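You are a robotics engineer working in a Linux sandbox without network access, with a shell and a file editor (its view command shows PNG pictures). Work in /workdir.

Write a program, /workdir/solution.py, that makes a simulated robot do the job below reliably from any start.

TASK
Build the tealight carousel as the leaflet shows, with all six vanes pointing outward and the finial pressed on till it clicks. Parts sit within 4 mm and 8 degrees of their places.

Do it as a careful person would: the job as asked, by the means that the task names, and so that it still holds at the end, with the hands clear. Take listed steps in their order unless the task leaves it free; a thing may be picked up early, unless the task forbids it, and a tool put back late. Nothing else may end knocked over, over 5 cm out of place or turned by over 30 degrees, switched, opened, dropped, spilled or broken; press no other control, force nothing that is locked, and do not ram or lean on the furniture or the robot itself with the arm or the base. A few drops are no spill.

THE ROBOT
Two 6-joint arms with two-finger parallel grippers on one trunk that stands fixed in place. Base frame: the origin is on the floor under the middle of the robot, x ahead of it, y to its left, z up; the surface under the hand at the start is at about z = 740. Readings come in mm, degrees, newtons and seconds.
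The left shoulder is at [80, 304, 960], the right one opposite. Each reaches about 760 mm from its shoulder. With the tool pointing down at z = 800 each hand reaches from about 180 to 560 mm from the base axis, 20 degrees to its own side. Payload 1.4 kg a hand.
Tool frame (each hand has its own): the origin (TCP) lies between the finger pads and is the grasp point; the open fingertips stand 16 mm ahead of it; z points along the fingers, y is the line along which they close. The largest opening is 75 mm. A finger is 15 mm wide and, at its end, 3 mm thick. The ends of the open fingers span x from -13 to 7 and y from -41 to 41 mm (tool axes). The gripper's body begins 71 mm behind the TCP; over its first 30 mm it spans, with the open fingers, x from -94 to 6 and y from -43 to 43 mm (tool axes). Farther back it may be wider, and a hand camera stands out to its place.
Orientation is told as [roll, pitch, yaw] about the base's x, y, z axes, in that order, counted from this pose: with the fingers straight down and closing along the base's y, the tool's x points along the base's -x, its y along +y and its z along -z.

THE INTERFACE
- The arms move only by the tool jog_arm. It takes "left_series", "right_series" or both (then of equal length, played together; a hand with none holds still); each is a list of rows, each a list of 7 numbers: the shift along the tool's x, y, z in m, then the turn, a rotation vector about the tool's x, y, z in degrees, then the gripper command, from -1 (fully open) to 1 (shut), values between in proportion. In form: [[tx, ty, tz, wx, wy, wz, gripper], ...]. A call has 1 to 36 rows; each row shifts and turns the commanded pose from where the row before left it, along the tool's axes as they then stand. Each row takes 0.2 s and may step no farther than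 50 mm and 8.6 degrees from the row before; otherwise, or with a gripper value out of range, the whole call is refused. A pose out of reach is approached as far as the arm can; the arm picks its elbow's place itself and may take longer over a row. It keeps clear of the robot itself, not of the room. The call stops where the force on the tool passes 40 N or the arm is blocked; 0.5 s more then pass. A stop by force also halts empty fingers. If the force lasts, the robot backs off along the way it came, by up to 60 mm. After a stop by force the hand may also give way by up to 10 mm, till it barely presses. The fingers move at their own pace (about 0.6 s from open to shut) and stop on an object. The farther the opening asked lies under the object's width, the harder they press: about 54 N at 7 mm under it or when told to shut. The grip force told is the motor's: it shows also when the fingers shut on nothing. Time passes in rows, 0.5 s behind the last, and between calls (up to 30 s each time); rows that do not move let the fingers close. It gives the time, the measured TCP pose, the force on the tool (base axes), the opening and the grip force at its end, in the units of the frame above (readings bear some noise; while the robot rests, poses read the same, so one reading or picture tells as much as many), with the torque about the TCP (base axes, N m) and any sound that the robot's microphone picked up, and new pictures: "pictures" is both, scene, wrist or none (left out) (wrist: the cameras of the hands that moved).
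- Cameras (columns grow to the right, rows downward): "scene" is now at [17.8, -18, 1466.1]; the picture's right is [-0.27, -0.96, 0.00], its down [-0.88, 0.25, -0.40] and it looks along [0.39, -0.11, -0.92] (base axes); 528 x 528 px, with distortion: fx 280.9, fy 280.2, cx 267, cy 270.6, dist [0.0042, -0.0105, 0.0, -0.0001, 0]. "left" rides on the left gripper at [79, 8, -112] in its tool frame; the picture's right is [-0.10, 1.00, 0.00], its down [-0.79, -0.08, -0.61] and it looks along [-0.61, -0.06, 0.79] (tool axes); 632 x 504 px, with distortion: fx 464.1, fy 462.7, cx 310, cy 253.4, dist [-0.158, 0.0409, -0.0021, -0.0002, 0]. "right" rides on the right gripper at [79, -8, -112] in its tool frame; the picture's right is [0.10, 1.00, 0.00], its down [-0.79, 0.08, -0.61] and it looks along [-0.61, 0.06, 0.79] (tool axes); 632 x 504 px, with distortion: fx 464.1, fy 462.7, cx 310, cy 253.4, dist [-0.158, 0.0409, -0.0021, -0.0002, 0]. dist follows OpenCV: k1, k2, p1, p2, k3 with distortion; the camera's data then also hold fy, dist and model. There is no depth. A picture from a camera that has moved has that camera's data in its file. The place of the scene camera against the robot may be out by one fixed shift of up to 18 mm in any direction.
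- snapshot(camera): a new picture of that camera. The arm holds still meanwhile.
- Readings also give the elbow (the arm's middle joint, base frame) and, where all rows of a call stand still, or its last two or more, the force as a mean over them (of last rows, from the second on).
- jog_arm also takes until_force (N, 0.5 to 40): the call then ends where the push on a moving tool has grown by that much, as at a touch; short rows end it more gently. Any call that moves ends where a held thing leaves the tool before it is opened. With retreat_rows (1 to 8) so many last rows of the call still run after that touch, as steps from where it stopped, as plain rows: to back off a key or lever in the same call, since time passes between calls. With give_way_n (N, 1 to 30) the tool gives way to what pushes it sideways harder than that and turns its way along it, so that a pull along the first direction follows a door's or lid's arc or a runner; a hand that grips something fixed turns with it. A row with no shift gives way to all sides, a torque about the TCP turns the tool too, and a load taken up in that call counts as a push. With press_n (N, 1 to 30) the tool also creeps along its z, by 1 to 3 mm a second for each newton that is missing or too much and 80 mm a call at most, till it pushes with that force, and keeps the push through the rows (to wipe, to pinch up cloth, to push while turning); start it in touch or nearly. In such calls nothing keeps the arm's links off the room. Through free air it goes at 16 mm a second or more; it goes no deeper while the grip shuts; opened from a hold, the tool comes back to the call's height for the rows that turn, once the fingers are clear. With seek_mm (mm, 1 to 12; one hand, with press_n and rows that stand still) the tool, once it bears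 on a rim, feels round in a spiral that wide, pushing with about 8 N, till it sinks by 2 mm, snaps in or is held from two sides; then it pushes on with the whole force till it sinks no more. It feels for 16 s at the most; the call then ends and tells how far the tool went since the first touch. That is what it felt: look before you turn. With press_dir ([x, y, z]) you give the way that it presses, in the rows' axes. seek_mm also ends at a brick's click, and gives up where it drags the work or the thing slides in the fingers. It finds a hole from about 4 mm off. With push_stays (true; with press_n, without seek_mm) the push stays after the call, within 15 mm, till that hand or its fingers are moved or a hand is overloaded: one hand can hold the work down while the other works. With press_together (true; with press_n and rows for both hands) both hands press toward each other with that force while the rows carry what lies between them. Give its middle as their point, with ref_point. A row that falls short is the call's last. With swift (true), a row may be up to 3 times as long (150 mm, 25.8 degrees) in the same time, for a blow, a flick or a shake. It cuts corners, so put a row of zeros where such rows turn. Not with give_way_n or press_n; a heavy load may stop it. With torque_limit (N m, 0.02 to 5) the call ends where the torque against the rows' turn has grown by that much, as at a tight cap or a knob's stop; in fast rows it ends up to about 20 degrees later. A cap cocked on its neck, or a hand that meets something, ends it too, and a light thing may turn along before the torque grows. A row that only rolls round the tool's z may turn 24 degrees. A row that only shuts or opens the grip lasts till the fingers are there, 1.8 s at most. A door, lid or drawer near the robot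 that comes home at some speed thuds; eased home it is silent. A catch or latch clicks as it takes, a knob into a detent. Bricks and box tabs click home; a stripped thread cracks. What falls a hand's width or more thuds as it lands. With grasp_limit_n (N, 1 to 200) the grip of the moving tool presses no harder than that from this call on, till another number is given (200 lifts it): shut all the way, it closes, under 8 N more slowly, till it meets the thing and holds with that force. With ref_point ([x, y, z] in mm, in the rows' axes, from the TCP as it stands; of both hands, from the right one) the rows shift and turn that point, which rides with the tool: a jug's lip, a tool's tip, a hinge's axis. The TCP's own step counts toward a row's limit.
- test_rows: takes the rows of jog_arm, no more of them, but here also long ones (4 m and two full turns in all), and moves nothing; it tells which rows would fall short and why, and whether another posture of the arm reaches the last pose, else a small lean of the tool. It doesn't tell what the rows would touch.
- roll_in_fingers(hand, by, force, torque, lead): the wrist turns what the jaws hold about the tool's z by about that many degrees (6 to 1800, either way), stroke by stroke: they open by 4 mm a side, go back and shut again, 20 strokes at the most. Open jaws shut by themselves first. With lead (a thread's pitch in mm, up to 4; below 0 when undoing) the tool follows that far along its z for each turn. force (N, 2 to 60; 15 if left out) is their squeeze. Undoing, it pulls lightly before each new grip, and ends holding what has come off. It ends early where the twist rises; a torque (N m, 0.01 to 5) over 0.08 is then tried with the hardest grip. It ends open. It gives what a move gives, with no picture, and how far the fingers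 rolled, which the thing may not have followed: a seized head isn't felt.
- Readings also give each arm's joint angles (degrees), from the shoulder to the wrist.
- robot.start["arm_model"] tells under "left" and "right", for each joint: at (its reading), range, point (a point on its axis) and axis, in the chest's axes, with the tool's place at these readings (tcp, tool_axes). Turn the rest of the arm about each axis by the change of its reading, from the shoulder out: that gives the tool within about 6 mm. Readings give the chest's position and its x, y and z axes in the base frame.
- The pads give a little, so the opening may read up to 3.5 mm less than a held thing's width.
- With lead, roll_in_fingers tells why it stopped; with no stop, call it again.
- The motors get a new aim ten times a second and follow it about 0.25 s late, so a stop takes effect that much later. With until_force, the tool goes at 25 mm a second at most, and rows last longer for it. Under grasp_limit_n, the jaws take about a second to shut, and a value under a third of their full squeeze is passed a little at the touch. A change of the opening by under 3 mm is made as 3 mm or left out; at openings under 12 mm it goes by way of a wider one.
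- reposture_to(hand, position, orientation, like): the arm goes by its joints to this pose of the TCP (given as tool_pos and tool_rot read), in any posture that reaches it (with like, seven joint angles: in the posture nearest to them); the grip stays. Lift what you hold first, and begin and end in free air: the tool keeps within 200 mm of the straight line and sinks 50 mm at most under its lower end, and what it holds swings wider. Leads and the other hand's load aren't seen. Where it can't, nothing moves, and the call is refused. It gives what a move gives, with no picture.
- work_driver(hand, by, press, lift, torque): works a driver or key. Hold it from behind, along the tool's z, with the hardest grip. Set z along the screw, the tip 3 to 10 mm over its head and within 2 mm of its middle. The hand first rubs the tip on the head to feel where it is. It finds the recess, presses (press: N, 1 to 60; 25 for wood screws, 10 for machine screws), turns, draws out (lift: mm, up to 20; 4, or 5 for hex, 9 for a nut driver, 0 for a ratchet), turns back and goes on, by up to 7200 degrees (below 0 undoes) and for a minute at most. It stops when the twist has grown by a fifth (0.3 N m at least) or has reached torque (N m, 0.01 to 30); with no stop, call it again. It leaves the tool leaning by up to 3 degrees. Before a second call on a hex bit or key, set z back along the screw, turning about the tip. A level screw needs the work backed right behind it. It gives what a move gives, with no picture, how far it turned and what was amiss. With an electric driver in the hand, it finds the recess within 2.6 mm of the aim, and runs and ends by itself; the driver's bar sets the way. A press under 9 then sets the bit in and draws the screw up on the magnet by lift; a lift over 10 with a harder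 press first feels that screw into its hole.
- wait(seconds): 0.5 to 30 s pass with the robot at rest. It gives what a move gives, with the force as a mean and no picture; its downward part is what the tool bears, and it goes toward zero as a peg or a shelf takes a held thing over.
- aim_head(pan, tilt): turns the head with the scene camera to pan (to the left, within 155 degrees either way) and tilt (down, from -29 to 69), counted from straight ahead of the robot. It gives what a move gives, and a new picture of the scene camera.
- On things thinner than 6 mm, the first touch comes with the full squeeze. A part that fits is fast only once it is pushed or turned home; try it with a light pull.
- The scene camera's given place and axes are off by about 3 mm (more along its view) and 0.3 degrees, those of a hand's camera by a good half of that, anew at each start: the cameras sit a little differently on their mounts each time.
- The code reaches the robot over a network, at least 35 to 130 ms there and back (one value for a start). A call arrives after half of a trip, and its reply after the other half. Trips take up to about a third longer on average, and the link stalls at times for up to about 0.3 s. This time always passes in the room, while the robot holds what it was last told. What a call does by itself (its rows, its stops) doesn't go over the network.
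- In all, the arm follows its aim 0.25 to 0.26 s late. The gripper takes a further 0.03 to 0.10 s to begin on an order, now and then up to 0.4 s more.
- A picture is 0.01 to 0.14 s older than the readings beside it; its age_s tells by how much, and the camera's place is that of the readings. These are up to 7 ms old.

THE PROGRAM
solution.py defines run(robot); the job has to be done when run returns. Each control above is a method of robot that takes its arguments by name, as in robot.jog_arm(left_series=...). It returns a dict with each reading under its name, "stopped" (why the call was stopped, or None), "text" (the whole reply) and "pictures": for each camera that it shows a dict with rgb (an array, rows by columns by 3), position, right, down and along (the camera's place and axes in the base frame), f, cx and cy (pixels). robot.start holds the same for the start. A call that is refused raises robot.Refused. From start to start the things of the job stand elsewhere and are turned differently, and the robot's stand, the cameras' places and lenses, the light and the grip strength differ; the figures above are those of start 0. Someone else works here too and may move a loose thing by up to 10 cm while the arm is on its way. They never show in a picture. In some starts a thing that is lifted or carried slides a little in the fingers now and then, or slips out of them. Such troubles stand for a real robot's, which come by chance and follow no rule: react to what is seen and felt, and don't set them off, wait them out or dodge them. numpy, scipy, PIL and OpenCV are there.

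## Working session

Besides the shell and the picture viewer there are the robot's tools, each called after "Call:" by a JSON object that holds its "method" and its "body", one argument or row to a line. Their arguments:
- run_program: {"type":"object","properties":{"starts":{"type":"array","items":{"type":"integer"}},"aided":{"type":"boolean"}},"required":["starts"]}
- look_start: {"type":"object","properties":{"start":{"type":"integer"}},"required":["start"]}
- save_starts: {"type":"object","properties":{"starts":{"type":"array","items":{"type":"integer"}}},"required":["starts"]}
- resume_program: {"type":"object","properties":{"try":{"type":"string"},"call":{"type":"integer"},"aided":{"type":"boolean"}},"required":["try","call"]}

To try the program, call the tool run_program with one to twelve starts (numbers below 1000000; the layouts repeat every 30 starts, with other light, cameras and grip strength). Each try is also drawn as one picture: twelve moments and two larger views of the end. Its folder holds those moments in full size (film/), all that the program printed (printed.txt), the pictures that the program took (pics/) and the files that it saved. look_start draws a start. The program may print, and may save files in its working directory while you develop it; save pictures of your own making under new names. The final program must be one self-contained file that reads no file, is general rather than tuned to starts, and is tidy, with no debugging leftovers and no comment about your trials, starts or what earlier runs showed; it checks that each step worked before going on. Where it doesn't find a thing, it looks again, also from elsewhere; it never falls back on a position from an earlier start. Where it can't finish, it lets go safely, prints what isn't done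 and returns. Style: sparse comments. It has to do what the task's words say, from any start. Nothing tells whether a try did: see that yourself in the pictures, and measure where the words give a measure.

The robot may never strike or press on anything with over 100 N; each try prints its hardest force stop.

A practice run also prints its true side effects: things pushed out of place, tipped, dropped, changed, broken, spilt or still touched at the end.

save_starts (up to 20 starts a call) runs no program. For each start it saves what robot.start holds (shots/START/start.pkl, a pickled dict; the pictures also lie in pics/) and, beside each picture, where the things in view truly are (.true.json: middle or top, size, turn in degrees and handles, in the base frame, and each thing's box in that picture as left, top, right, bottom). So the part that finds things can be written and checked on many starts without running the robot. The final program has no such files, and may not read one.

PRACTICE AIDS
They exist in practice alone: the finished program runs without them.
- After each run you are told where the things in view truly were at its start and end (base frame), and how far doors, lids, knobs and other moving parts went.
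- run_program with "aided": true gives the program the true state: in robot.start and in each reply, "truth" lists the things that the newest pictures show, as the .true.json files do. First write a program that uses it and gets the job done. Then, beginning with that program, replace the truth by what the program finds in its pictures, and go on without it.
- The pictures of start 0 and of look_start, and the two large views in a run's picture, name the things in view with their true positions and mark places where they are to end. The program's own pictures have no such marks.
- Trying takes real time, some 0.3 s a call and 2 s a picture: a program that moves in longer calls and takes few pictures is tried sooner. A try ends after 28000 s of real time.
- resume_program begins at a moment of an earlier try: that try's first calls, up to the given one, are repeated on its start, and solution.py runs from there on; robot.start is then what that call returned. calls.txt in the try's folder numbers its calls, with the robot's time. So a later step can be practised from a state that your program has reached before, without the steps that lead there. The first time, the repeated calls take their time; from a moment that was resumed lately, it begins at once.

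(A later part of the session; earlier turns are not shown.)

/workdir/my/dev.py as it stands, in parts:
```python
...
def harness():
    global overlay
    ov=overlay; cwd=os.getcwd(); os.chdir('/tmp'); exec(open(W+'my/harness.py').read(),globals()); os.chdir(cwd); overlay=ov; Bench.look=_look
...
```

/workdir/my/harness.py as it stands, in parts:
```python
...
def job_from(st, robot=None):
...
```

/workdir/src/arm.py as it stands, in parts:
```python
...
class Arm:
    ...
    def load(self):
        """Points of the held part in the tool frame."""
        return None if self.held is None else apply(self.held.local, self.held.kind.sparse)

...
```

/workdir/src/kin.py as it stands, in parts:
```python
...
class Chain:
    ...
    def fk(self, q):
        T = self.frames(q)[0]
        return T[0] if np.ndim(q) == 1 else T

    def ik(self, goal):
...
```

```bash
cd /workdir && cat runs/025_start50/out.txt
```

```text
joint 1
 0.00 dq [ 0.    0.01 -0.03  0.02  0.    0.  ] ahead 0.37 tau [ 0.11  0.13  0.04 -0.23 -0.26  0.08] 11.9
 0.12 dq [ 0.    0.01 -0.03  0.02  0.    0.  ] ahead 0.54 tau [-0.18 -0.19 -0.32 -1.46  0.66 -0.29] 11.9
 0.25 dq [-0.04  0.01 -0.02  0.01 -0.02 -0.03] ahead 0.7 tau [-0.3  -0.44 -0.87 -4.59  0.87 -0.22] 12.0
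 0.38 dq [ 0.04  0.04 -0.04 -0.    0.02  0.04] ahead 0.85 tau [ 0.04 -0.29 -0.7  -3.96 -0.3  -0.22] 12.0
 0.50 dq [ 0.06  0.04 -0.05 -0.    0.03  0.05] ahead 1.02 tau [-0.08 -0.25 -0.69 -4.26 -0.03  0.15] 12.0
 0.62 dq [ 0.01  0.14 -0.06  0.02  0.02  0.  ] ahead 1.09 tau [-0.11 -0.6  -1.41 -8.1  -0.19 -0.13] 12.1
 0.75 dq [ 0.04  0.15 -0.07  0.01  0.03  0.03] ahead 1.26 tau [-0.28 -0.3  -0.91 -5.72  0.58  0.05] 12.1
 0.88 dq [ 0.06  0.17 -0.1   0.02  0.04  0.04] ahead 1.4 tau [-0.18 -0.08 -0.67 -5.07  0.49 -0.16] 12.1
 1.00 dq [ 0.03  1.02 -0.46  0.03  0.03  0.08] ahead 0.73 tau [ 0.02 -0.61 -1.31 -7.25 -0.43 -0.04] 13.0
 1.12 dq [-0.    1.04 -0.48  0.04  0.02  0.05] ahead 0.88 tau [-0.12 -0.17 -0.74 -5.05  0.07 -0.26] 13.0
 1.25 dq [-0.05  1.05 -0.52  0.08 -0.    0.  ] ahead 1.04 tau [-0.11  0.16 -0.05 -1.34  0.57 -0.22] 13.0
 1.38 dq [ 0.01  1.03 -0.42 -0.01  0.03  0.06] ahead 1.23 tau [-0.01 -0.24 -0.87 -5.68 -0.21  0.01] 13.0
 1.50 dq [-0.04  1.05 -0.4  -0.04  0.    0.01] ahead 1.39 tau [ 0.02 -0.16 -0.69 -4.93 -0.17 -0.07] 13.0
 1.62 dq [ 0.02  1.14 -0.51  0.07  0.04  0.06] ahead 1.47 tau [-0.12  0.29 -0.14 -2.89  0.45 -0.45] 13.0
 1.75 dq [ 0.    1.44 -0.41 -0.02 -0.03  0.03] ahead 1.34 tau [-0.05  0.14 -0.31 -3.35  0.13 -0.18] 13.4
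 1.88 dq [ 0.02  1.44 -0.38 -0.05 -0.02  0.04] ahead 1.51 tau [-0.03  0.17 -0.32 -3.52  0.1  -0.21] 13.4
 2.00 dq [-0.    1.6  -0.38 -0.01 -0.01  0.01] ahead 1.53 tau [ 0.03  0.16 -0.16 -2.36 -0.07  0.02] 13.5
joint 3
 0.00 dq [ 0.   -0.01  0.03 -0.02  0.    0.  ] ahead 0.04 tau [-0.13  0.21 -0.11 -2.17  0.39 -0.38] 64.7
 0.12 dq [ 0.02 -0.02  0.05 -0.03  0.01  0.02] ahead 0.16 tau [ 0.08  0.15  0.01 -0.75 -0.27  0.13] 64.7
 0.25 dq [ 0.01  0.52 -0.04  0.02 -0.03 -0.02] ahead 0.21 tau [-0.25 -0.14 -0.62 -4.24  0.64 -0.19] 64.7
 0.38 dq [-0.01  0.52 -0.03  0.03 -0.04 -0.04] ahead 0.33 tau [ 0.1  -0.31 -0.78 -4.54 -0.52  0.04] 64.7
 0.50 dq [-0.06  0.51 -0.02  0.01 -0.02  0.  ] ahead 0.45 tau [-0.03 -0.13 -0.26 -1.26 -0.05 -0.08] 64.7
 0.62 dq [-0.01  0.52 -0.03  0.03 -0.04 -0.04] ahead 0.55 tau [ 0.08 -0.13 -0.06  0.3  -0.47  0.18] 64.7
 0.75 dq [-0.04  0.49  0.01  0.01 -0.01  0.02] ahead 0.68 tau [ 0.26  0.1   0.36  2.57 -0.94  0.26] 64.8
 0.88 dq [ 0.05  0.49  0.01  0.5   0.05 -0.01] ahead 0.3 tau [-0.29  0.02 -0.41 -3.25  1.04 -0.33] 65.2
 1.00 dq [0.11 0.46 0.06 0.48 0.07 0.04] ahead 0.44 tau [-0.31  0.12 -0.04 -0.98  1.08 -0.19] 65.2
 1.12 dq [ 0.06  0.47  0.04  0.49  0.05 -0.01] ahead 0.54 tau [ 0.12 -0.09 -0.34 -2.07 -0.37 -0.11] 65.2
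 1.25 dq [ 0.06  0.47  0.07  0.47  0.05 -0.01] ahead 0.67 tau [ 0.09  0.09 -0.02 -0.33 -0.28  0.2 ] 65.2
 1.38 dq [ 0.06  0.46  0.1   0.44  0.05 -0.01] ahead 0.81 tau [-0.22  0.07 -0.08 -0.83  0.81 -0.13] 65.2
 1.50 dq [-0.    0.47  0.09  0.75  0.    0.01] ahead 0.62 tau [-0.13  0.03 -0.42 -3.37  0.29 -0.03] 65.5
 1.62 dq [ 0.06  0.49  0.05  0.78 -0.01 -0.03] ahead 0.69 tau [ 0.02  0.31  0.15 -0.42 -0.22 -0.  ] 65.5
 1.75 dq [ 0.07  0.56 -0.05  0.9   0.   -0.02] ahead 0.69 tau [-0.15  0.05 -0.04 -0.36  0.47 -0.13] 65.5
 1.88 dq [0.22 0.46 0.16 1.28 0.13 0.09] ahead 0.42 tau [-0.09 -0.4  -0.85 -4.6  -0.2   0.07] 66.1
 2.00 dq [0.15 0.46 0.15 1.29 0.1  0.03] ahead 0.52 tau [ 0.03  0.   -0.38 -2.93 -0.09  0.1 ] 66.1
joint 0
 0.00 dq [0. 0. 0. 0. 0. 0.] ahead -0.1 tau [-0.15 -0.26 -0.39 -1.47  0.36  0.05] 12.8
 0.12 dq [ 0.05 -0.01  0.01 -0.01  0.02  0.05] ahead -0.1 tau [-0.26  0.03 -0.33 -2.63  0.74 -0.13] 12.8
 0.25 dq [ 0.07  0.09 -0.11  0.11  0.04  0.06] ahead -0.06 tau [ 0.17 -0.18 -0.65 -4.08 -0.85  0.26] 12.8
 0.38 dq [ 0.09  0.1  -0.15  0.13  0.05  0.08] ahead -0.03 tau [-0.1  -0.13 -0.38 -2.15  0.24 -0.07] 12.9
 0.50 dq [ 0.14  0.09 -0.11  0.1   0.07  0.12] ahead -0.03 tau [-0.24 -0.4  -0.62 -2.72  0.56 -0.01] 12.9
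 0.62 dq [ 0.12  0.08 -0.1   0.1   0.06  0.11] ahead 0.04 tau [-0.07  0.19  0.07 -0.45  0.41  0.1 ] 12.9
 0.75 dq [ 0.12  0.08 -0.07  0.07  0.06  0.11] ahead 0.09 tau [ 0.17  0.21  0.19  0.54 -0.34  0.35] 12.9
 0.88 dq [ 0.12  0.09 -0.09  0.1   0.02  0.01] ahead 0.15 tau [ 0.02  0.3   0.16 -0.21  0.14  0.1 ] 12.9
 1.00 dq [ 0.12  0.06 -0.03  0.07  0.02  0.01] ahead 0.2 tau [ 0.12  0.25  0.18  0.07 -0.26  0.07] 12.9
 1.12 dq [ 0.13  0.06 -0.01  0.04  0.03  0.03] ahead 0.24 tau [ 0.31  0.02 -0.04 -0.35 -1.17  0.58] 12.9
 1.25 dq [0.13 0.06 0.02 0.01 0.03 0.03] ahead 0.29 tau [ 0.21  0.1  -0.02 -0.66 -0.72  0.37] 13.0
 1.38 dq [ 0.12  0.06  0.02  0.02 -0.08  0.01] ahead 0.36 tau [ 0.07 -0.27 -0.53 -2.61 -0.38  0.15] 13.0
 1.50 dq [ 0.14  0.06  0.02  0.02 -0.07  0.03] ahead 0.39 tau [ 0.22 -0.18 -0.53 -3.19 -0.99  0.18] 13.0
 1.62 dq [ 0.15  0.06  0.02  0.04 -0.11 -0.05] ahead 0.43 tau [-0.08  0.5   0.45  0.98  0.64 -0.25] 13.0
 1.75 dq [ 0.17  0.16 -0.11  0.16 -0.08 -0.04] ahead 0.46 tau [ 0.13 -0.   -0.32 -2.34 -0.42  0.04] 13.0
 1.88 dq [ 0.2   0.18 -0.18  0.21 -0.07 -0.01] ahead 0.48 tau [ 0.13  0.11  0.01 -0.41 -0.42  0.08] 13.0
 2.00 dq [ 0.21  0.16 -0.15  0.2  -0.07 -0.01] ahead 0.53 tau [ 0.01  0.12 -0.01 -0.69 -0.18  0.01] 13.0
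```

```bash
cd /workdir && cat > my/errs.py <<'E'
exec(open('/workdir/my/dev.py').read()); harness()
def series(run, upto=10000):
    out = {'left': [], 'right': []}
    ns = sorted(int(f.split('_')[-1][:-4]) for f in glob.glob(W + f'runs/{run}/look_*.pkl'))
    last = {}
    for n in ns:
        if n > upto: break
        st = pickle.load(open(W + f'runs/{run}/look_{n}.pkl', 'rb')); job = job_from(st)
        for a in job.arms:
            if a.seen_at is not None and n > 18 and not np.array_equal(a.seen_at, last.get(a.side)):
                last[a.side] = a.seen_at
                T = a.chain.fk(a.seen_at)
                out[a.side].append((n, a.seen_at, a.error, a.chain.ik(T @ a.error) - a.seen_at, a.held is not None, a.chain))
    return out
if __name__ == '__main__':
    for side, rows in series(sys.argv[1], int(sys.argv[2])).items():
        print(side); prev = None
        for n, q, e, dq, held, ch in rows:
            if prev is None or np.abs(q - prev).max() > 6 or np.abs(dq - pdq).max() > 1:
                print(n, q.round(0), 'pitch', round(180 - q[1:4].sum()), 'dq', dq.round(1), 'H' * held)
                prev, pdq = q, dq
E
python3 my/errs.py 018_start7 400
```

```text
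left
21 [-20.  -5.  96.  80.  90.   0.] pitch 9 dq [ 0.9  0.9 -0.9  1.4  1.   0.6] 
33 [-36.  34. 109. -16. 108.  14.] pitch 53 dq [ 1.3  1.  -1.2  2.6  1.6  1. ] 
84 [-39.  54.  70.   7. 122.  26.] pitch 49 dq [ 1.1  1.5 -2.   3.4  1.2  1. ] 
115 [-52.  19. 134. -28.  96.   6.] pitch 55 dq [ 1.3  0.9 -0.4  1.8  1.7  1.2] 
146 [-50.  36. 105. -13. 114.  17.] pitch 52 dq [ 0.9  1.1 -0.9  2.5  1.2  1.1] 
176 [-33.  53.  71.  26. 139.  53.] pitch 31 dq [ 1.1  1.9 -2.9  4.3  0.9  1.2] 
208 [-61.  34.  94.   6.  82.  -6.] pitch 46 dq [ 1.   0.9 -0.1  1.4  1.1  0.8] 
239 [-30.  30. 114.  -8. 130.  33.] pitch 44 dq [ 1.2  0.9 -1.2  2.9  1.2  0.9] 
269 [-70.  15.  80.  38.  58. -24.] pitch 48 dq [0.3 0.1 1.6 0.1 0.4 0.7] 
316 [-38.  28.  63.  42. 124.  25.] pitch 47 dq [ 0.8  1.1 -0.8  2.2  0.9  0.7] 
363 [-44.  20.  81.  25. 102.  10.] pitch 54 dq [ 0.7  0.6 -0.1  1.8  0.8  0.6] 
right
21 [51. 39. 92. 38. 91. 32.] pitch 11 dq [ 0.2  1.6 -1.9  2.2  3.9 -0.3] 
33 [17. 56. 54. 61. 86.  3.] pitch 9 dq [ 1.1  3.4 -6.1  4.7  3.8  0.7] H
36 [17. 55. 62. 52. 86.  2.] pitch 12 dq [ 0.9  2.7 -4.7  4.1  3.7  0.7] H
55 [ 44.  23. 107.  38.  86.  -3.] pitch 12 dq [ 0.   1.6 -2.3  3.2  3.6 -0.4] 
60 [ 45.  29. 109.  29.  86.  -2.] pitch 12 dq [ 0.1  1.6 -2.4  3.3  3.7 -0.2] 
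67 [ 17. -21. 145.  38.  64. -50.] pitch 18 dq [ 0.7  2.4 -1.4  1.2  3.8 -0.1] 
69 [ 45.  33.  92.  43.  81. -34.] pitch 11 dq [ 0.1  2.1 -2.9  3.3  3.6 -0.3] 
75 [ 46.  42.  93.  33.  81. -33.] pitch 11 dq [ 0.   2.2 -3.6  4.3  3.7 -0.4] H
80 [ 46.  40.  92.  38.  81. -33.] pitch 10 dq [ 0.1  2.1 -2.7  3.   3.6 -0.4] H
84 [ 5. 47. 70. 50. 87. -5.] pitch 13 dq [ 1.3  2.3 -3.9  3.6  3.7  0.9] H
94 [ 4. 50. 74. 44. 86. -6.] pitch 13 dq [ 1.2  2.  -3.5  3.4  3.6  0.9] 
101 [36. 33. 92. 42. 86. -0.] pitch 12 dq [ 0.4  1.9 -2.7  3.   3.7  0.1] 
106 [38. 43. 92. 33. 86.  1.] pitch 12 dq [ 0.3  1.7 -3.   3.8  3.6  0. ] H
115 [ 23.  26. 106.  35.  88.  13.] pitch 12 dq [ 0.7  1.7 -2.3  2.6  3.6  0.1] H
125 [ 23.  30. 109.  29.  88.  13.] pitch 12 dq [ 0.5  1.5 -2.3  2.7  3.5  0.3] 
129 [ 23.  25. 108.  36.  88.  13.] pitch 11 dq [ 0.6  1.6 -2.   2.4  3.7  0.2] 
131 [44. 45. 72. 52. 86. -2.] pitch 11 dq [ 0.4  1.9 -2.6  2.9  4.   0.3] 
135 [45. 50. 73. 46. 86. -2.] pitch 12 dq [ 0.2  2.  -3.1  3.5  3.8  0.1] 
146 [  6.  22. 113.  34.  86.  -4.] pitch 11 dq [ 1.4  1.6 -2.2  2.5  3.6  0.8] H
152 [  5.  25. 117.  26.  86.  -4.] pitch 12 dq [ 1.   1.5 -2.3  2.8  3.5  0.8] H
161 [  5.  19. 116.  33.  86.  -4.] pitch 12 dq [ 1.1  1.6 -2.1  2.4  3.6  0.8] 
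163 [43. 34. 70. 34. 83. -4.] pitch 42 dq [ 0.7  2.7 -4.1  4.3  4.2  0.2] 
166 [44. 41. 65. 31. 83. -4.] pitch 43 dq [ 0.7  3.1 -4.9  4.9  4.2  0.1] 
176 [ 18.   3. 112.  23. 105.  21.] pitch 41 dq [ 1.3  2.  -2.1  2.3  3.7  0.6] H
187 [ 17.   7. 118.  16. 104.  22.] pitch 39 dq [ 1.3  1.9 -1.9  2.1  3.9  0.8] 
191 [ 19.  -1. 117.  23. 105.  23.] pitch 41 dq [ 1.3  2.4 -2.2  2.2  4.2  1. ] 
193 [55. 40. 57. 68. 85.  2.] pitch 16 dq [ 0.5  2.8 -4.   3.7  4.   0.4] 
196 [56. 42. 63. 58. 87.  2.] pitch 17 dq [ 0.5  2.8 -4.   3.9  4.1  0.4] 
208 [ 1. 23. 89. 51. 86.  1.] pitch 17 dq [ 1.6  1.5 -1.8  2.2  3.8  1. ] H
215 [ 1. 24. 94. 45. 87.  1.] pitch 17 dq [ 1.4  1.5 -2.1  2.5  3.7  1.1] H
225 [60. 37. 64. 51. 88.  3.] pitch 27 dq [ 0.8  2.  -2.3  2.5  4.5  0.4] 
228 [60. 44. 61. 48. 88.  3.] pitch 27 dq [ 0.7  2.1 -2.5  2.5  4.5  0.3] 
239 [23. 23. 91. 40. 87.  3.] pitch 26 dq [ 1.1  1.8 -2.1  2.4  3.9  0.4] H
246 [23. 24. 97. 33. 87.  3.] pitch 26 dq [ 0.8  1.8 -2.4  2.6  3.7  0.4] H
256 [-27.  59.  49.  54.  84.  64.] pitch 18 dq [ 1.6  3.1 -5.6  4.6  2.9  1.3] 
258 [-28.  66.  45.  53.  81.  63.] pitch 16 dq [ 1.8  3.  -5.5  4.5  3.   1.4] 
269 [ 1. 13. 79. 70. 88. 91.] pitch 18 dq [ 1.5  1.4 -1.8  2.   3.9  1. ] H
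278 [ 1. 13. 86. 65. 87. 91.] pitch 16 dq [ 1.5  1.5 -1.8  2.1  3.9  1. ] H
281 [ 1. 13. 94. 56. 87. 92.] pitch 17 dq [ 1.4  1.5 -1.6  1.9  3.9  1. ] H
289 [  1.  13. 100.  50.  87.  91.] pitch 17 dq [ 1.5  1.2 -1.3  1.6  4.   1.1] H
302 [34. 39. 83. 31. 95. 14.] pitch 27 dq [ 0.6  1.9 -2.6  2.8  3.6  0.1] 
305 [34. 43. 86. 20. 93. 12.] pitch 31 dq [ 0.8  1.9 -2.9  3.2  3.5  0. ] 
312 [33. 48. 79. 23. 93. 12.] pitch 30 dq [ 0.8  2.2 -3.2  3.4  3.5  0.1] H
316 [12. 13. 75. 61. 87.  2.] pitch 31 dq [ 1.3  1.7 -1.8  2.   3.6  0.7] H
319 [12. 11. 81. 56. 88.  2.] pitch 32 dq [ 1.1  1.6 -1.5  1.9  3.5  0.7] H
322 [14. 10. 85. 52. 93.  9.] pitch 33 dq [ 1.4  1.7 -1.8  2.1  3.6  1.1] H
333 [13. 11. 93. 44. 91.  9.] pitch 31 dq [ 1.5  1.4 -1.4  1.7  3.9  0.9] 
336 [13.  7. 91. 51. 92.  9.] pitch 32 dq [ 1.2  1.5 -1.4  1.8  3.7  0.9] 
338 [-50.  17. 115.  34.  70. -49.] pitch 13 dq [ 2.3  1.  -0.8  1.7  3.3  2. ] 
341 [-50.  20. 122.  21.  70. -48.] pitch 18 dq [ 2.2  0.9 -1.1  2.4  3.5  1.8] 
347 [-50.  24. 124.  15.  70. -47.] pitch 18 dq [ 2.2  0.8 -0.9  2.1  3.5  2. ] 
349 [-38.   7. 128.  29.  76. -37.] pitch 17 dq [ 2.4  1.4 -1.4  2.1  3.4  2. ] 
351 [-37.  12. 132.  19.  77. -36.] pitch 16 dq [ 2.2  1.3 -1.6  2.4  3.3  1.9] 
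354 [-37.  16. 134.  13.  77. -35.] pitch 17 dq [ 2.2  1.1 -1.6  2.8  3.3  1.7] H
359 [-37.  10. 131.  23.  77. -35.] pitch 17 dq [ 2.2  1.  -1.4  2.5  3.5  1.9] H
363 [ 12.  30.  58.  70.  81. -18.] pitch 23 dq [ 1.2  2.4 -3.6  3.2  3.7  0.8] H
366 [ 13.  29.  63.  66.  83. -10.] pitch 23 dq [ 1.2  2.3 -3.3  3.   3.6  0.7] H
388 [ 13.  23.  68.  68. 109.  46.] pitch 22 dq [ 1.5  1.3 -1.7  1.8  3.8  0.8] 
390 [-23.  -3. 139.  25.  80. -20.] pitch 20 dq [ 2.8  1.3 -1.2  1.5  3.9  2.4] 
395 [-24.   2. 147.  10.  78. -22.] pitch 22 dq [ 2.9  1.4 -1.4  1.7  4.   2.5] 
```

```bash
cd /workdir; ls; ls my src; cat src/kin.py src/shapes.py
```

```text
my
old
out.txt
pics
runs
shots
solution.py
src
start0
my:
a.png
b.png
b.sh
build.sh
colours.py
dev.py
errs.py
exp10.py
exp11.py
exp12.py
exp13.py
exp5.py
exp6.py
exp7.py
exp8.py
exp9.py
explore1.py
explore2.py
explore3.py
explore4.py
fitbase.py
fitbase2.py
fitbase3.py
fitcommon.py
fitfinger.py
fitparts.py
fitparts2.py
full.py
harness.py
kin_old.py
models.py
part.sh
poses004.pkl
reach.py
relook.py
s0_zoom.png
sheet.py
sheet0.png
sheet1.png
sheet2.png
sheet3.png
sheet4.png
show.py
show_prop.py
sim_plan.py
stats.py
stop.py
tab.py
taps.py
test_base.py
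test_find.py

src:
arm.py
bench.py
job.py
kin.py
paths.py
shapes.py
vision.py
"""Builds the tealight carousel: finds the parts with the hand cameras, then fits them together by sight and touch."""
import itertools
import math
from functools import cached_property

import cv2
import numpy as np
from scipy.sparse.csgraph import dijkstra
from scipy.spatial import ConvexHull, cKDTree
from scipy.spatial.distance import cdist
from scipy.spatial.transform import Rotation

DOWN = np.diag([-1.0, 1.0, -1.0])


def unit(v):
    v = np.asarray(v, float)
    return v / max(np.linalg.norm(v), 1e-12)


def rot(vec):
    return cv2.Rodrigues(np.asarray(vec, float))[0]


def rotvec(R):
    return Rotation.from_matrix(R).as_rotvec()


def rx(deg):
    return rot([math.radians(deg), 0, 0])


def ry(deg):
    return rot([0, math.radians(deg), 0])


def rz(deg):
    return rot([0, 0, math.radians(deg)])


def pose(R=None, p=(0, 0, 0)):
    T = np.eye(4)
    if R is not None:
        T[:3, :3] = R
    T[:3, 3] = p
    return T


def shift(x=0.0, y=0.0, z=0.0):
    return pose(None, (x, y, z))


def spin(deg):
    return pose(rz(deg))


def inv(T):
    return pose(T[:3, :3].T, -T[:3, :3].T @ T[:3, 3])


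def apply(T, pts):
    return np.asarray(pts, float) @ T[:3, :3].T + T[:3, 3]


def twist(T):
    return np.r_[T[:3, 3], rotvec(T[:3, :3])]


def nudged(T, delta):
    return T @ pose(rot(delta[3:]), delta[:3])


def heading(T):
    return math.degrees(math.atan2(T[1, 0] - T[0, 1], T[0, 0] + T[1, 1]))


def tilt(T):
    return math.degrees(math.acos(np.clip(T[2, 2], -1, 1)))


def wrap(deg, period=360):
    return (deg + period / 2) % period - period / 2


def pointing(yaw, lean, p=(0, 0, 0)):
    """A tool pose with the fingers leaning forward from straight down, towards the given heading."""
    return pose(rz(yaw) @ ry(-lean) @ DOWN, p)


def read_pose(reply, side):
    roll, pitch, yaw = reply[side + "_tool_rot"]
    return pose(rz(yaw) @ ry(pitch) @ rx(roll) @ DOWN, reply[side + "_tool_pos"])


class Chain:
    """Kinematics of one arm in the base frame, for many postures at once; degrees, signed as on the right arm."""

    JOINTS = [0, 1, 3, 4, 5, 6]

    def __init__(self, start, side):
        model = start["arm_model"][side]
        at = np.array(model["at"], float)[self.JOINTS]
        points = np.array(model["point"], float)[self.JOINTS] + start["chest position"]
        self.low, self.high = np.array(model["range"], float)[self.JOINTS].T
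        self.low[0], self.high[0] = -100, 100
        self.home = read_pose(start, side)
        self.foot = points[0]
        roll_axis = unit(model["axis"][6])
        wrist = points[5] + roll_axis * ((points[4] - points[5]) @ roll_axis)
        self.wrist = (wrist - start["chest position"] - model["tcp"]) @ np.array(model["tool_axes"], float).T * [1, 0, 1]
        flat = (np.vstack([points[:4], wrist]) - self.foot) @ rz(at[0] * model["axis"][0][2])
        # The links as complex numbers (out + i up) in the arm's plane, with all joints at zero.
        self.links = np.diff(flat[:, 0] + 1j * flat[:, 2]) * np.exp(1j * np.radians(np.cumsum(np.r_[0, at[1:4]])))

    def frames(self, q):
        """Tool poses, and the places of shoulder, elbow and both wrist joints."""
        q = np.atleast_2d(q)
        pitch = np.cumsum(np.c_[np.zeros(len(q)), q[:, 1:4]], axis=1)
        flat = np.cumsum(self.links * np.exp(-1j * np.radians(pitch)), axis=1)
        swing = np.radians(q[:, :1])
        points = self.foot + np.stack([flat.real * np.cos(swing), flat.real * np.sin(swing), flat.imag], -1)
        hand = Rotation.from_euler("YXZ", np.c_[pitch[:, 3] - 180, 90 - q[:, 4], -q[:, 5]], degrees=True)
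        T = np.tile(np.eye(4), (len(q), 1, 1))
        T[:, :3, :3] = (Rotation.from_rotvec(swing * [0, 0, 1]) * hand).as_matrix() @ DOWN
        T[:, :3, 3] = points[:, 3] - T[:, :3, :3] @ self.wrist
        return T, points

    def fk(self, q):
        T = self.frames(q)[0]
        return T[0] if np.ndim(q) == 1 else T

    def ik(self, goal):
        T = np.reshape(goal, (-1, 4, 4))
        wrist = T[:, :3, :3] @ self.wrist + T[:, :3, 3] - self.foot
        swing = np.arctan2(wrist[:, 1], wrist[:, 0])
        hand = Rotation.from_rotvec(-swing[:, None] * [0, 0, 1]) * Rotation.from_matrix(T[:, :3, :3] @ DOWN)
        pitch, yaw, roll = hand.as_euler("YXZ").T
        offset, upper, lower, last = self.links
        span = np.hypot(wrist[:, 0], wrist[:, 1]) + 1j * wrist[:, 2] - offset + last * np.exp(-1j * pitch)
        bend = np.arccos(np.clip((np.abs(span) ** 2 - abs(upper) ** 2 - abs(lower) ** 2) / (2 * abs(upper * lower)), -1, 1))
        elbow = bend + np.angle(lower / upper)
        shoulder = np.angle((upper + lower * np.exp(-1j * elbow)) / span)
        q = np.degrees(np.c_[swing, shoulder, elbow, pitch + np.pi - shoulder - elbow, np.pi / 2 - yaw, -roll])
        return q[0] if np.ndim(goal) == 2 else q

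    def margin(self, q):
        """Degrees left to the nearest joint stop; a stretched elbow counts as one."""
        low, high = self.low + [0, 0, 25, 0, 20, 0], self.high - [0, 0, 8, 0, 20, 0]
        return np.minimum(q - low, high - q).min(-1)
SLAB, RING_TOP = 22.0, 28.2
RINGS = [(x, y) for x in (66, -66) for y in (-56, 56)]
POST_SPAN, POST_LENGTH, TENON = 80.0, 168.0, 14.0
SHOULDER, PIN_TOP = 193.0, 238.0
HUB_HEIGHT, SOCKET_RADIUS, SOCKET_TOP = 36.0, 36.0, 16.0


def base_shape():
    s = Shape(2.0)
    s.box((-95, 95), (-100, 100), (0, SLAB), WALNUT, "high side")
    for at in RINGS:
        s.circle(19.5, RING_TOP, at, DARKER)
        s.circle(22.5, RING_TOP, at, LIGHTER)
        for k in range(12):
            bar = rectangle((19.9, 21.7), (-5.6, 5.6), 0, 30 * k) + [*at, 0]
            s.prism(bar + [0, 0, SLAB], bar + [0, 0, RING_TOP - 0.3], BRASS, "")
    s.circle(3.25, SLAB, cue=DARKER)
    for y in (-POST_SPAN, POST_SPAN):
        s.circle(4.2, SLAB, (0, y), DARKER)
    return s


def tealight_shape():
    s = Shape(1.0)
    s.turned([(19, 0), (19, 13)], rims=(0,))
    s.turned([(19, 13), (19, 16)], WHITE, flanks=False)
    s.circle(18.7, 16, cue=LIGHTER)
    return s


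def turntable_shape():
    s = Shape()
    s.turned([(2, 0), (3, 1.5), (3, 21.8)])
    s.turned([(46, 21.8), (46, 27)], WHITE, (0, 1))
    s.turned([(4.4, 27), (4.4, SHOULDER)], BEECH, (1,))
    s.turned([(2.85, SHOULDER), (2.85, PIN_TOP - 2), (1.85, PIN_TOP)], BRASS, (2,))
    for k in range(3):
        at = (rz(120 * k) @ [30, 0, 0])[:2]
        s.turned([(11.7, 33.7), (6.3, 47)], FIR, (0,), at)
        s.turned([(9.6, 47), (4, 62)], FIR, at=at)
        s.turned([(6.3, 62), (0.2, 78.4)], FIR, at=at)
    return s


def post_shape():
    s = Shape(1.0)
    body = [(8, TENON), (8, 29.5), (5.65, 34), (7.2, 40), (5.8, 46), (6.5, 58), (7.4, 71), (7.6, 84)]
    s.turned(body + [(r, POST_LENGTH - z) for r, z in body[-2::-1]], RED, (0, 14), cue=REDDER)
    tenon = [(3, 0), (4, 1.5), (4, TENON)]
    s.turned(tenon, rims=(0,))
    s.turned([(r, POST_LENGTH - z) for r, z in tenon[::-1]], rims=(2,))
    return s


def beam_shape():
    s = Shape(2.0)
    s.box((-13, 13), (-96, 96), (0, 12), WALNUT)
    s.circle(5.2, 12, cue=DARKER)
    for y in (-POST_SPAN, POST_SPAN):
        s.circle(4.3, 12, (0, y), DARKER)
    return s


def hub_shape():
    s = Shape(1.0)
    s.turned([(11, 0), (11, HUB_HEIGHT)], WALNUT, (1,))
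    s.circle(3.1, HUB_HEIGHT, cue=DARKER)
    for turn in range(0, 360, 60):
        s.box((SOCKET_RADIUS - 9, SOCKET_RADIUS + 9), (-9, 9), (0, SOCKET_TOP), WALNUT, turn=turn)
        s.outline(rectangle((SOCKET_RADIUS - 4.2, SOCKET_RADIUS + 4.2), (-4.2, 4.2), SOCKET_TOP, turn), DARKER)
        s.box((8, SOCKET_RADIUS - 8), (-5, 5), (2, 12.5), WALNUT, "high", turn)
    return s


def vane_shape():
    s = Shape(1.0)
    s.box((-6.6, 6.6), (-6.5, 6.5), (0, 18.2), BEECH)
    s.box((-4, 4), (-4, 4), (-12.5, 0), edges="side")
    s.prism(rectangle((-3, 3), (-3, 3), -14), rectangle((-4, 4), (-4, 4), -12.5), edges="low")
    half = [(5, 4.4), (66.1, 25.75), (75.85, 17.05)]
    rim = [(u, -w) for u, w in half] + [(79, 0)] + half[::-1]
    blade = pose(ry(0.6) @ rx(28.3), (0, 0, 10.7))
    s.prism(*[apply(blade, [(u, w, z) for u, w in rim]) for z in (-1.3, 1.3)], BEECH, "low high")
    return s


def finial_shape():
    s = Shape(0.8)
    s.turned([(8.7, 0), (8.7, 12), (10, 16.4), (8, 23), (0.3, 31.5)], RED, (0,), cue=REDDER)
    return s


def hand_shape(opening, side):
    """Fingers and gripper body in the tool frame, with the edges that the hand's own camera sees."""
    s = Shape(1.0)
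    levels = [(16.2, 6.6, -5, 2.3), (1.2, 7.4, -18.3, 4.1), (-12.3, 8.1, -26.8, 5.8), (-46.8, 10, -48.6, 18), (-63.9, 10.9, -59.5, 18.5)]
    for sign in (-1, 1):
        slices = np.array([[(x, sign * (opening / 2 + y), z) for x, y in ((front, 0), (back, 0), (back, thick), (front, thick))]
                           for z, back, front, thick in levels])
        s.solid(np.vstack(slices[:3]))
        s.solid(np.vstack(slices[2:]))
        for a, b in (((0, 0), (0, 1)), ((0, 0), (1, 0)), ((1, 0), (2, 0)), ((0, 2), (2, 2)), ((2, 2), (3, 2))):
            s.line(slices[a], slices[b])
        if (sign > 0) == (side == "right"):
            s.line(slices[4, 1], slices[4, 2])
        else:
            s.line((10, sign * (opening / 2 - 23), -65.5), (10, sign * (opening / 2 - 2), -65.5))
    s.box((-94, 10), (-opening / 2 - 22, opening / 2 + 22), (-76, -65.6), edges="")
    s.box((-94, 8), (-45, 45), (-100, -71), edges="")
    s.box((-79, -9), (-35, 35), (-200, -100), edges="")
    return s


def hand_balls(opening):
    """Balls (centre, radius) that fill the hand and its camera."""
    balls = [(79, 0, -112, 30), (45, 0, -118, 12), (15, 0, -125, 14), (-44, 0, -125, 40)]
    for z, thick in ((14, 2.5), (9, 3.2), (3, 4), (-4, 5), (-12, 6), (-22, 9.5), (-34, 14), (-48, 18)):
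        back, front = 7 - thick / 2, thick / 2 - 7 + 0.68 * (z - 16)
        for x in np.linspace(front, back, int((back - front) / (thick + 2)) + 2):
            balls += [(x, sign * (opening + thick) / 2, z, thick / 2 + 0.5) for sign in (-1, 1)]
    wide = max(35, opening / 2 + 10)
    balls += [(x, y, -77, 13) for x in np.linspace(-84, 0, 7) for y in np.linspace(-wide, wide, 7)]
    return np.array(balls, float)


def holder_shape(top, bottom, radius=None):
    s = Shape()
    if radius:
        s.turned([(radius, bottom), (radius, top)], flanks=False)
    else:
        s.box((-12, 12), (-12, 12), (bottom, top), edges="")
    return s


class Kind:
    """A sort of part: its shape, its symmetry about the upright, and how it stands before it is picked up."""

    def __init__(self, name, shape, paints, count, period, lift=0.0, holder=None, droop=0.0, sway=0.3):
        self.name, self.shape, self.count, self.period = name, shape, count, period
        self.holder, self.sway = holder, sway
        self.standing = pose(ry(droop), (0, 0, lift))
        self.skin = shape.skin
        self.sparse = self.skin[np.unique(np.round(self.skin / 9), axis=0, return_index=True)[1]]
        self.paint = paints[0]
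        self.probes = {paint: self.paint_probes(paint) for paint in paints}

    def paint_probes(self, paint, count=70):
        """Points just inside the solids of one paint, and points beside them."""
        random = np.random.default_rng(0)
        own = np.array([p == paint for p in self.shape.paints])
        near = self.skin[np.abs(self.shape.distances(self.skin)[own].min(0)) < 0.5]
        pts = near[random.integers(len(near), size=3000)]
        inside, beside = pts + random.normal(0, 1, pts.shape), pts + random.normal(0, 6, pts.shape)
        aside = cKDTree(near[:, :2]).query(beside[:, :2])[0]
        return inside[self.shape.distances(inside)[own].min(0) < -0.5][:count], beside[(aside > 4) & (aside < 10)][:count]


BASE = Kind("base", base_shape(), [WALNUT, BRASS], 1, 180, sway=0.1)
TURNTABLE = Kind("turntable", turntable_shape(), [WHITE, FIR], 1, 120, 3, holder_shape(14, -3, 14), sway=1.2)
HUB = Kind("hub", hub_shape(), [WALNUT], 1, 60)
BEAM = Kind("beam", beam_shape(), [WALNUT], 1, 180, 10)
POST = Kind("post", post_shape(), [RED], 2, 0, 3, holder_shape(14, -3, 14), sway=1.0)
TEALIGHT = Kind("tealight", tealight_shape(), [WHITE], 4, 0)
VANE = Kind("vane", vane_shape(), [BEECH], 6, 360, 18, holder_shape(0, -18), droop=2.6, sway=0.8)
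FINIAL = Kind("finial", finial_shape(), [RED], 1, 0)
KINDS = [BASE, TURNTABLE, HUB, BEAM, POST, TEALIGHT, VANE, FINIAL]
MISTAKEN_FOR = {FINIAL: POST}
```

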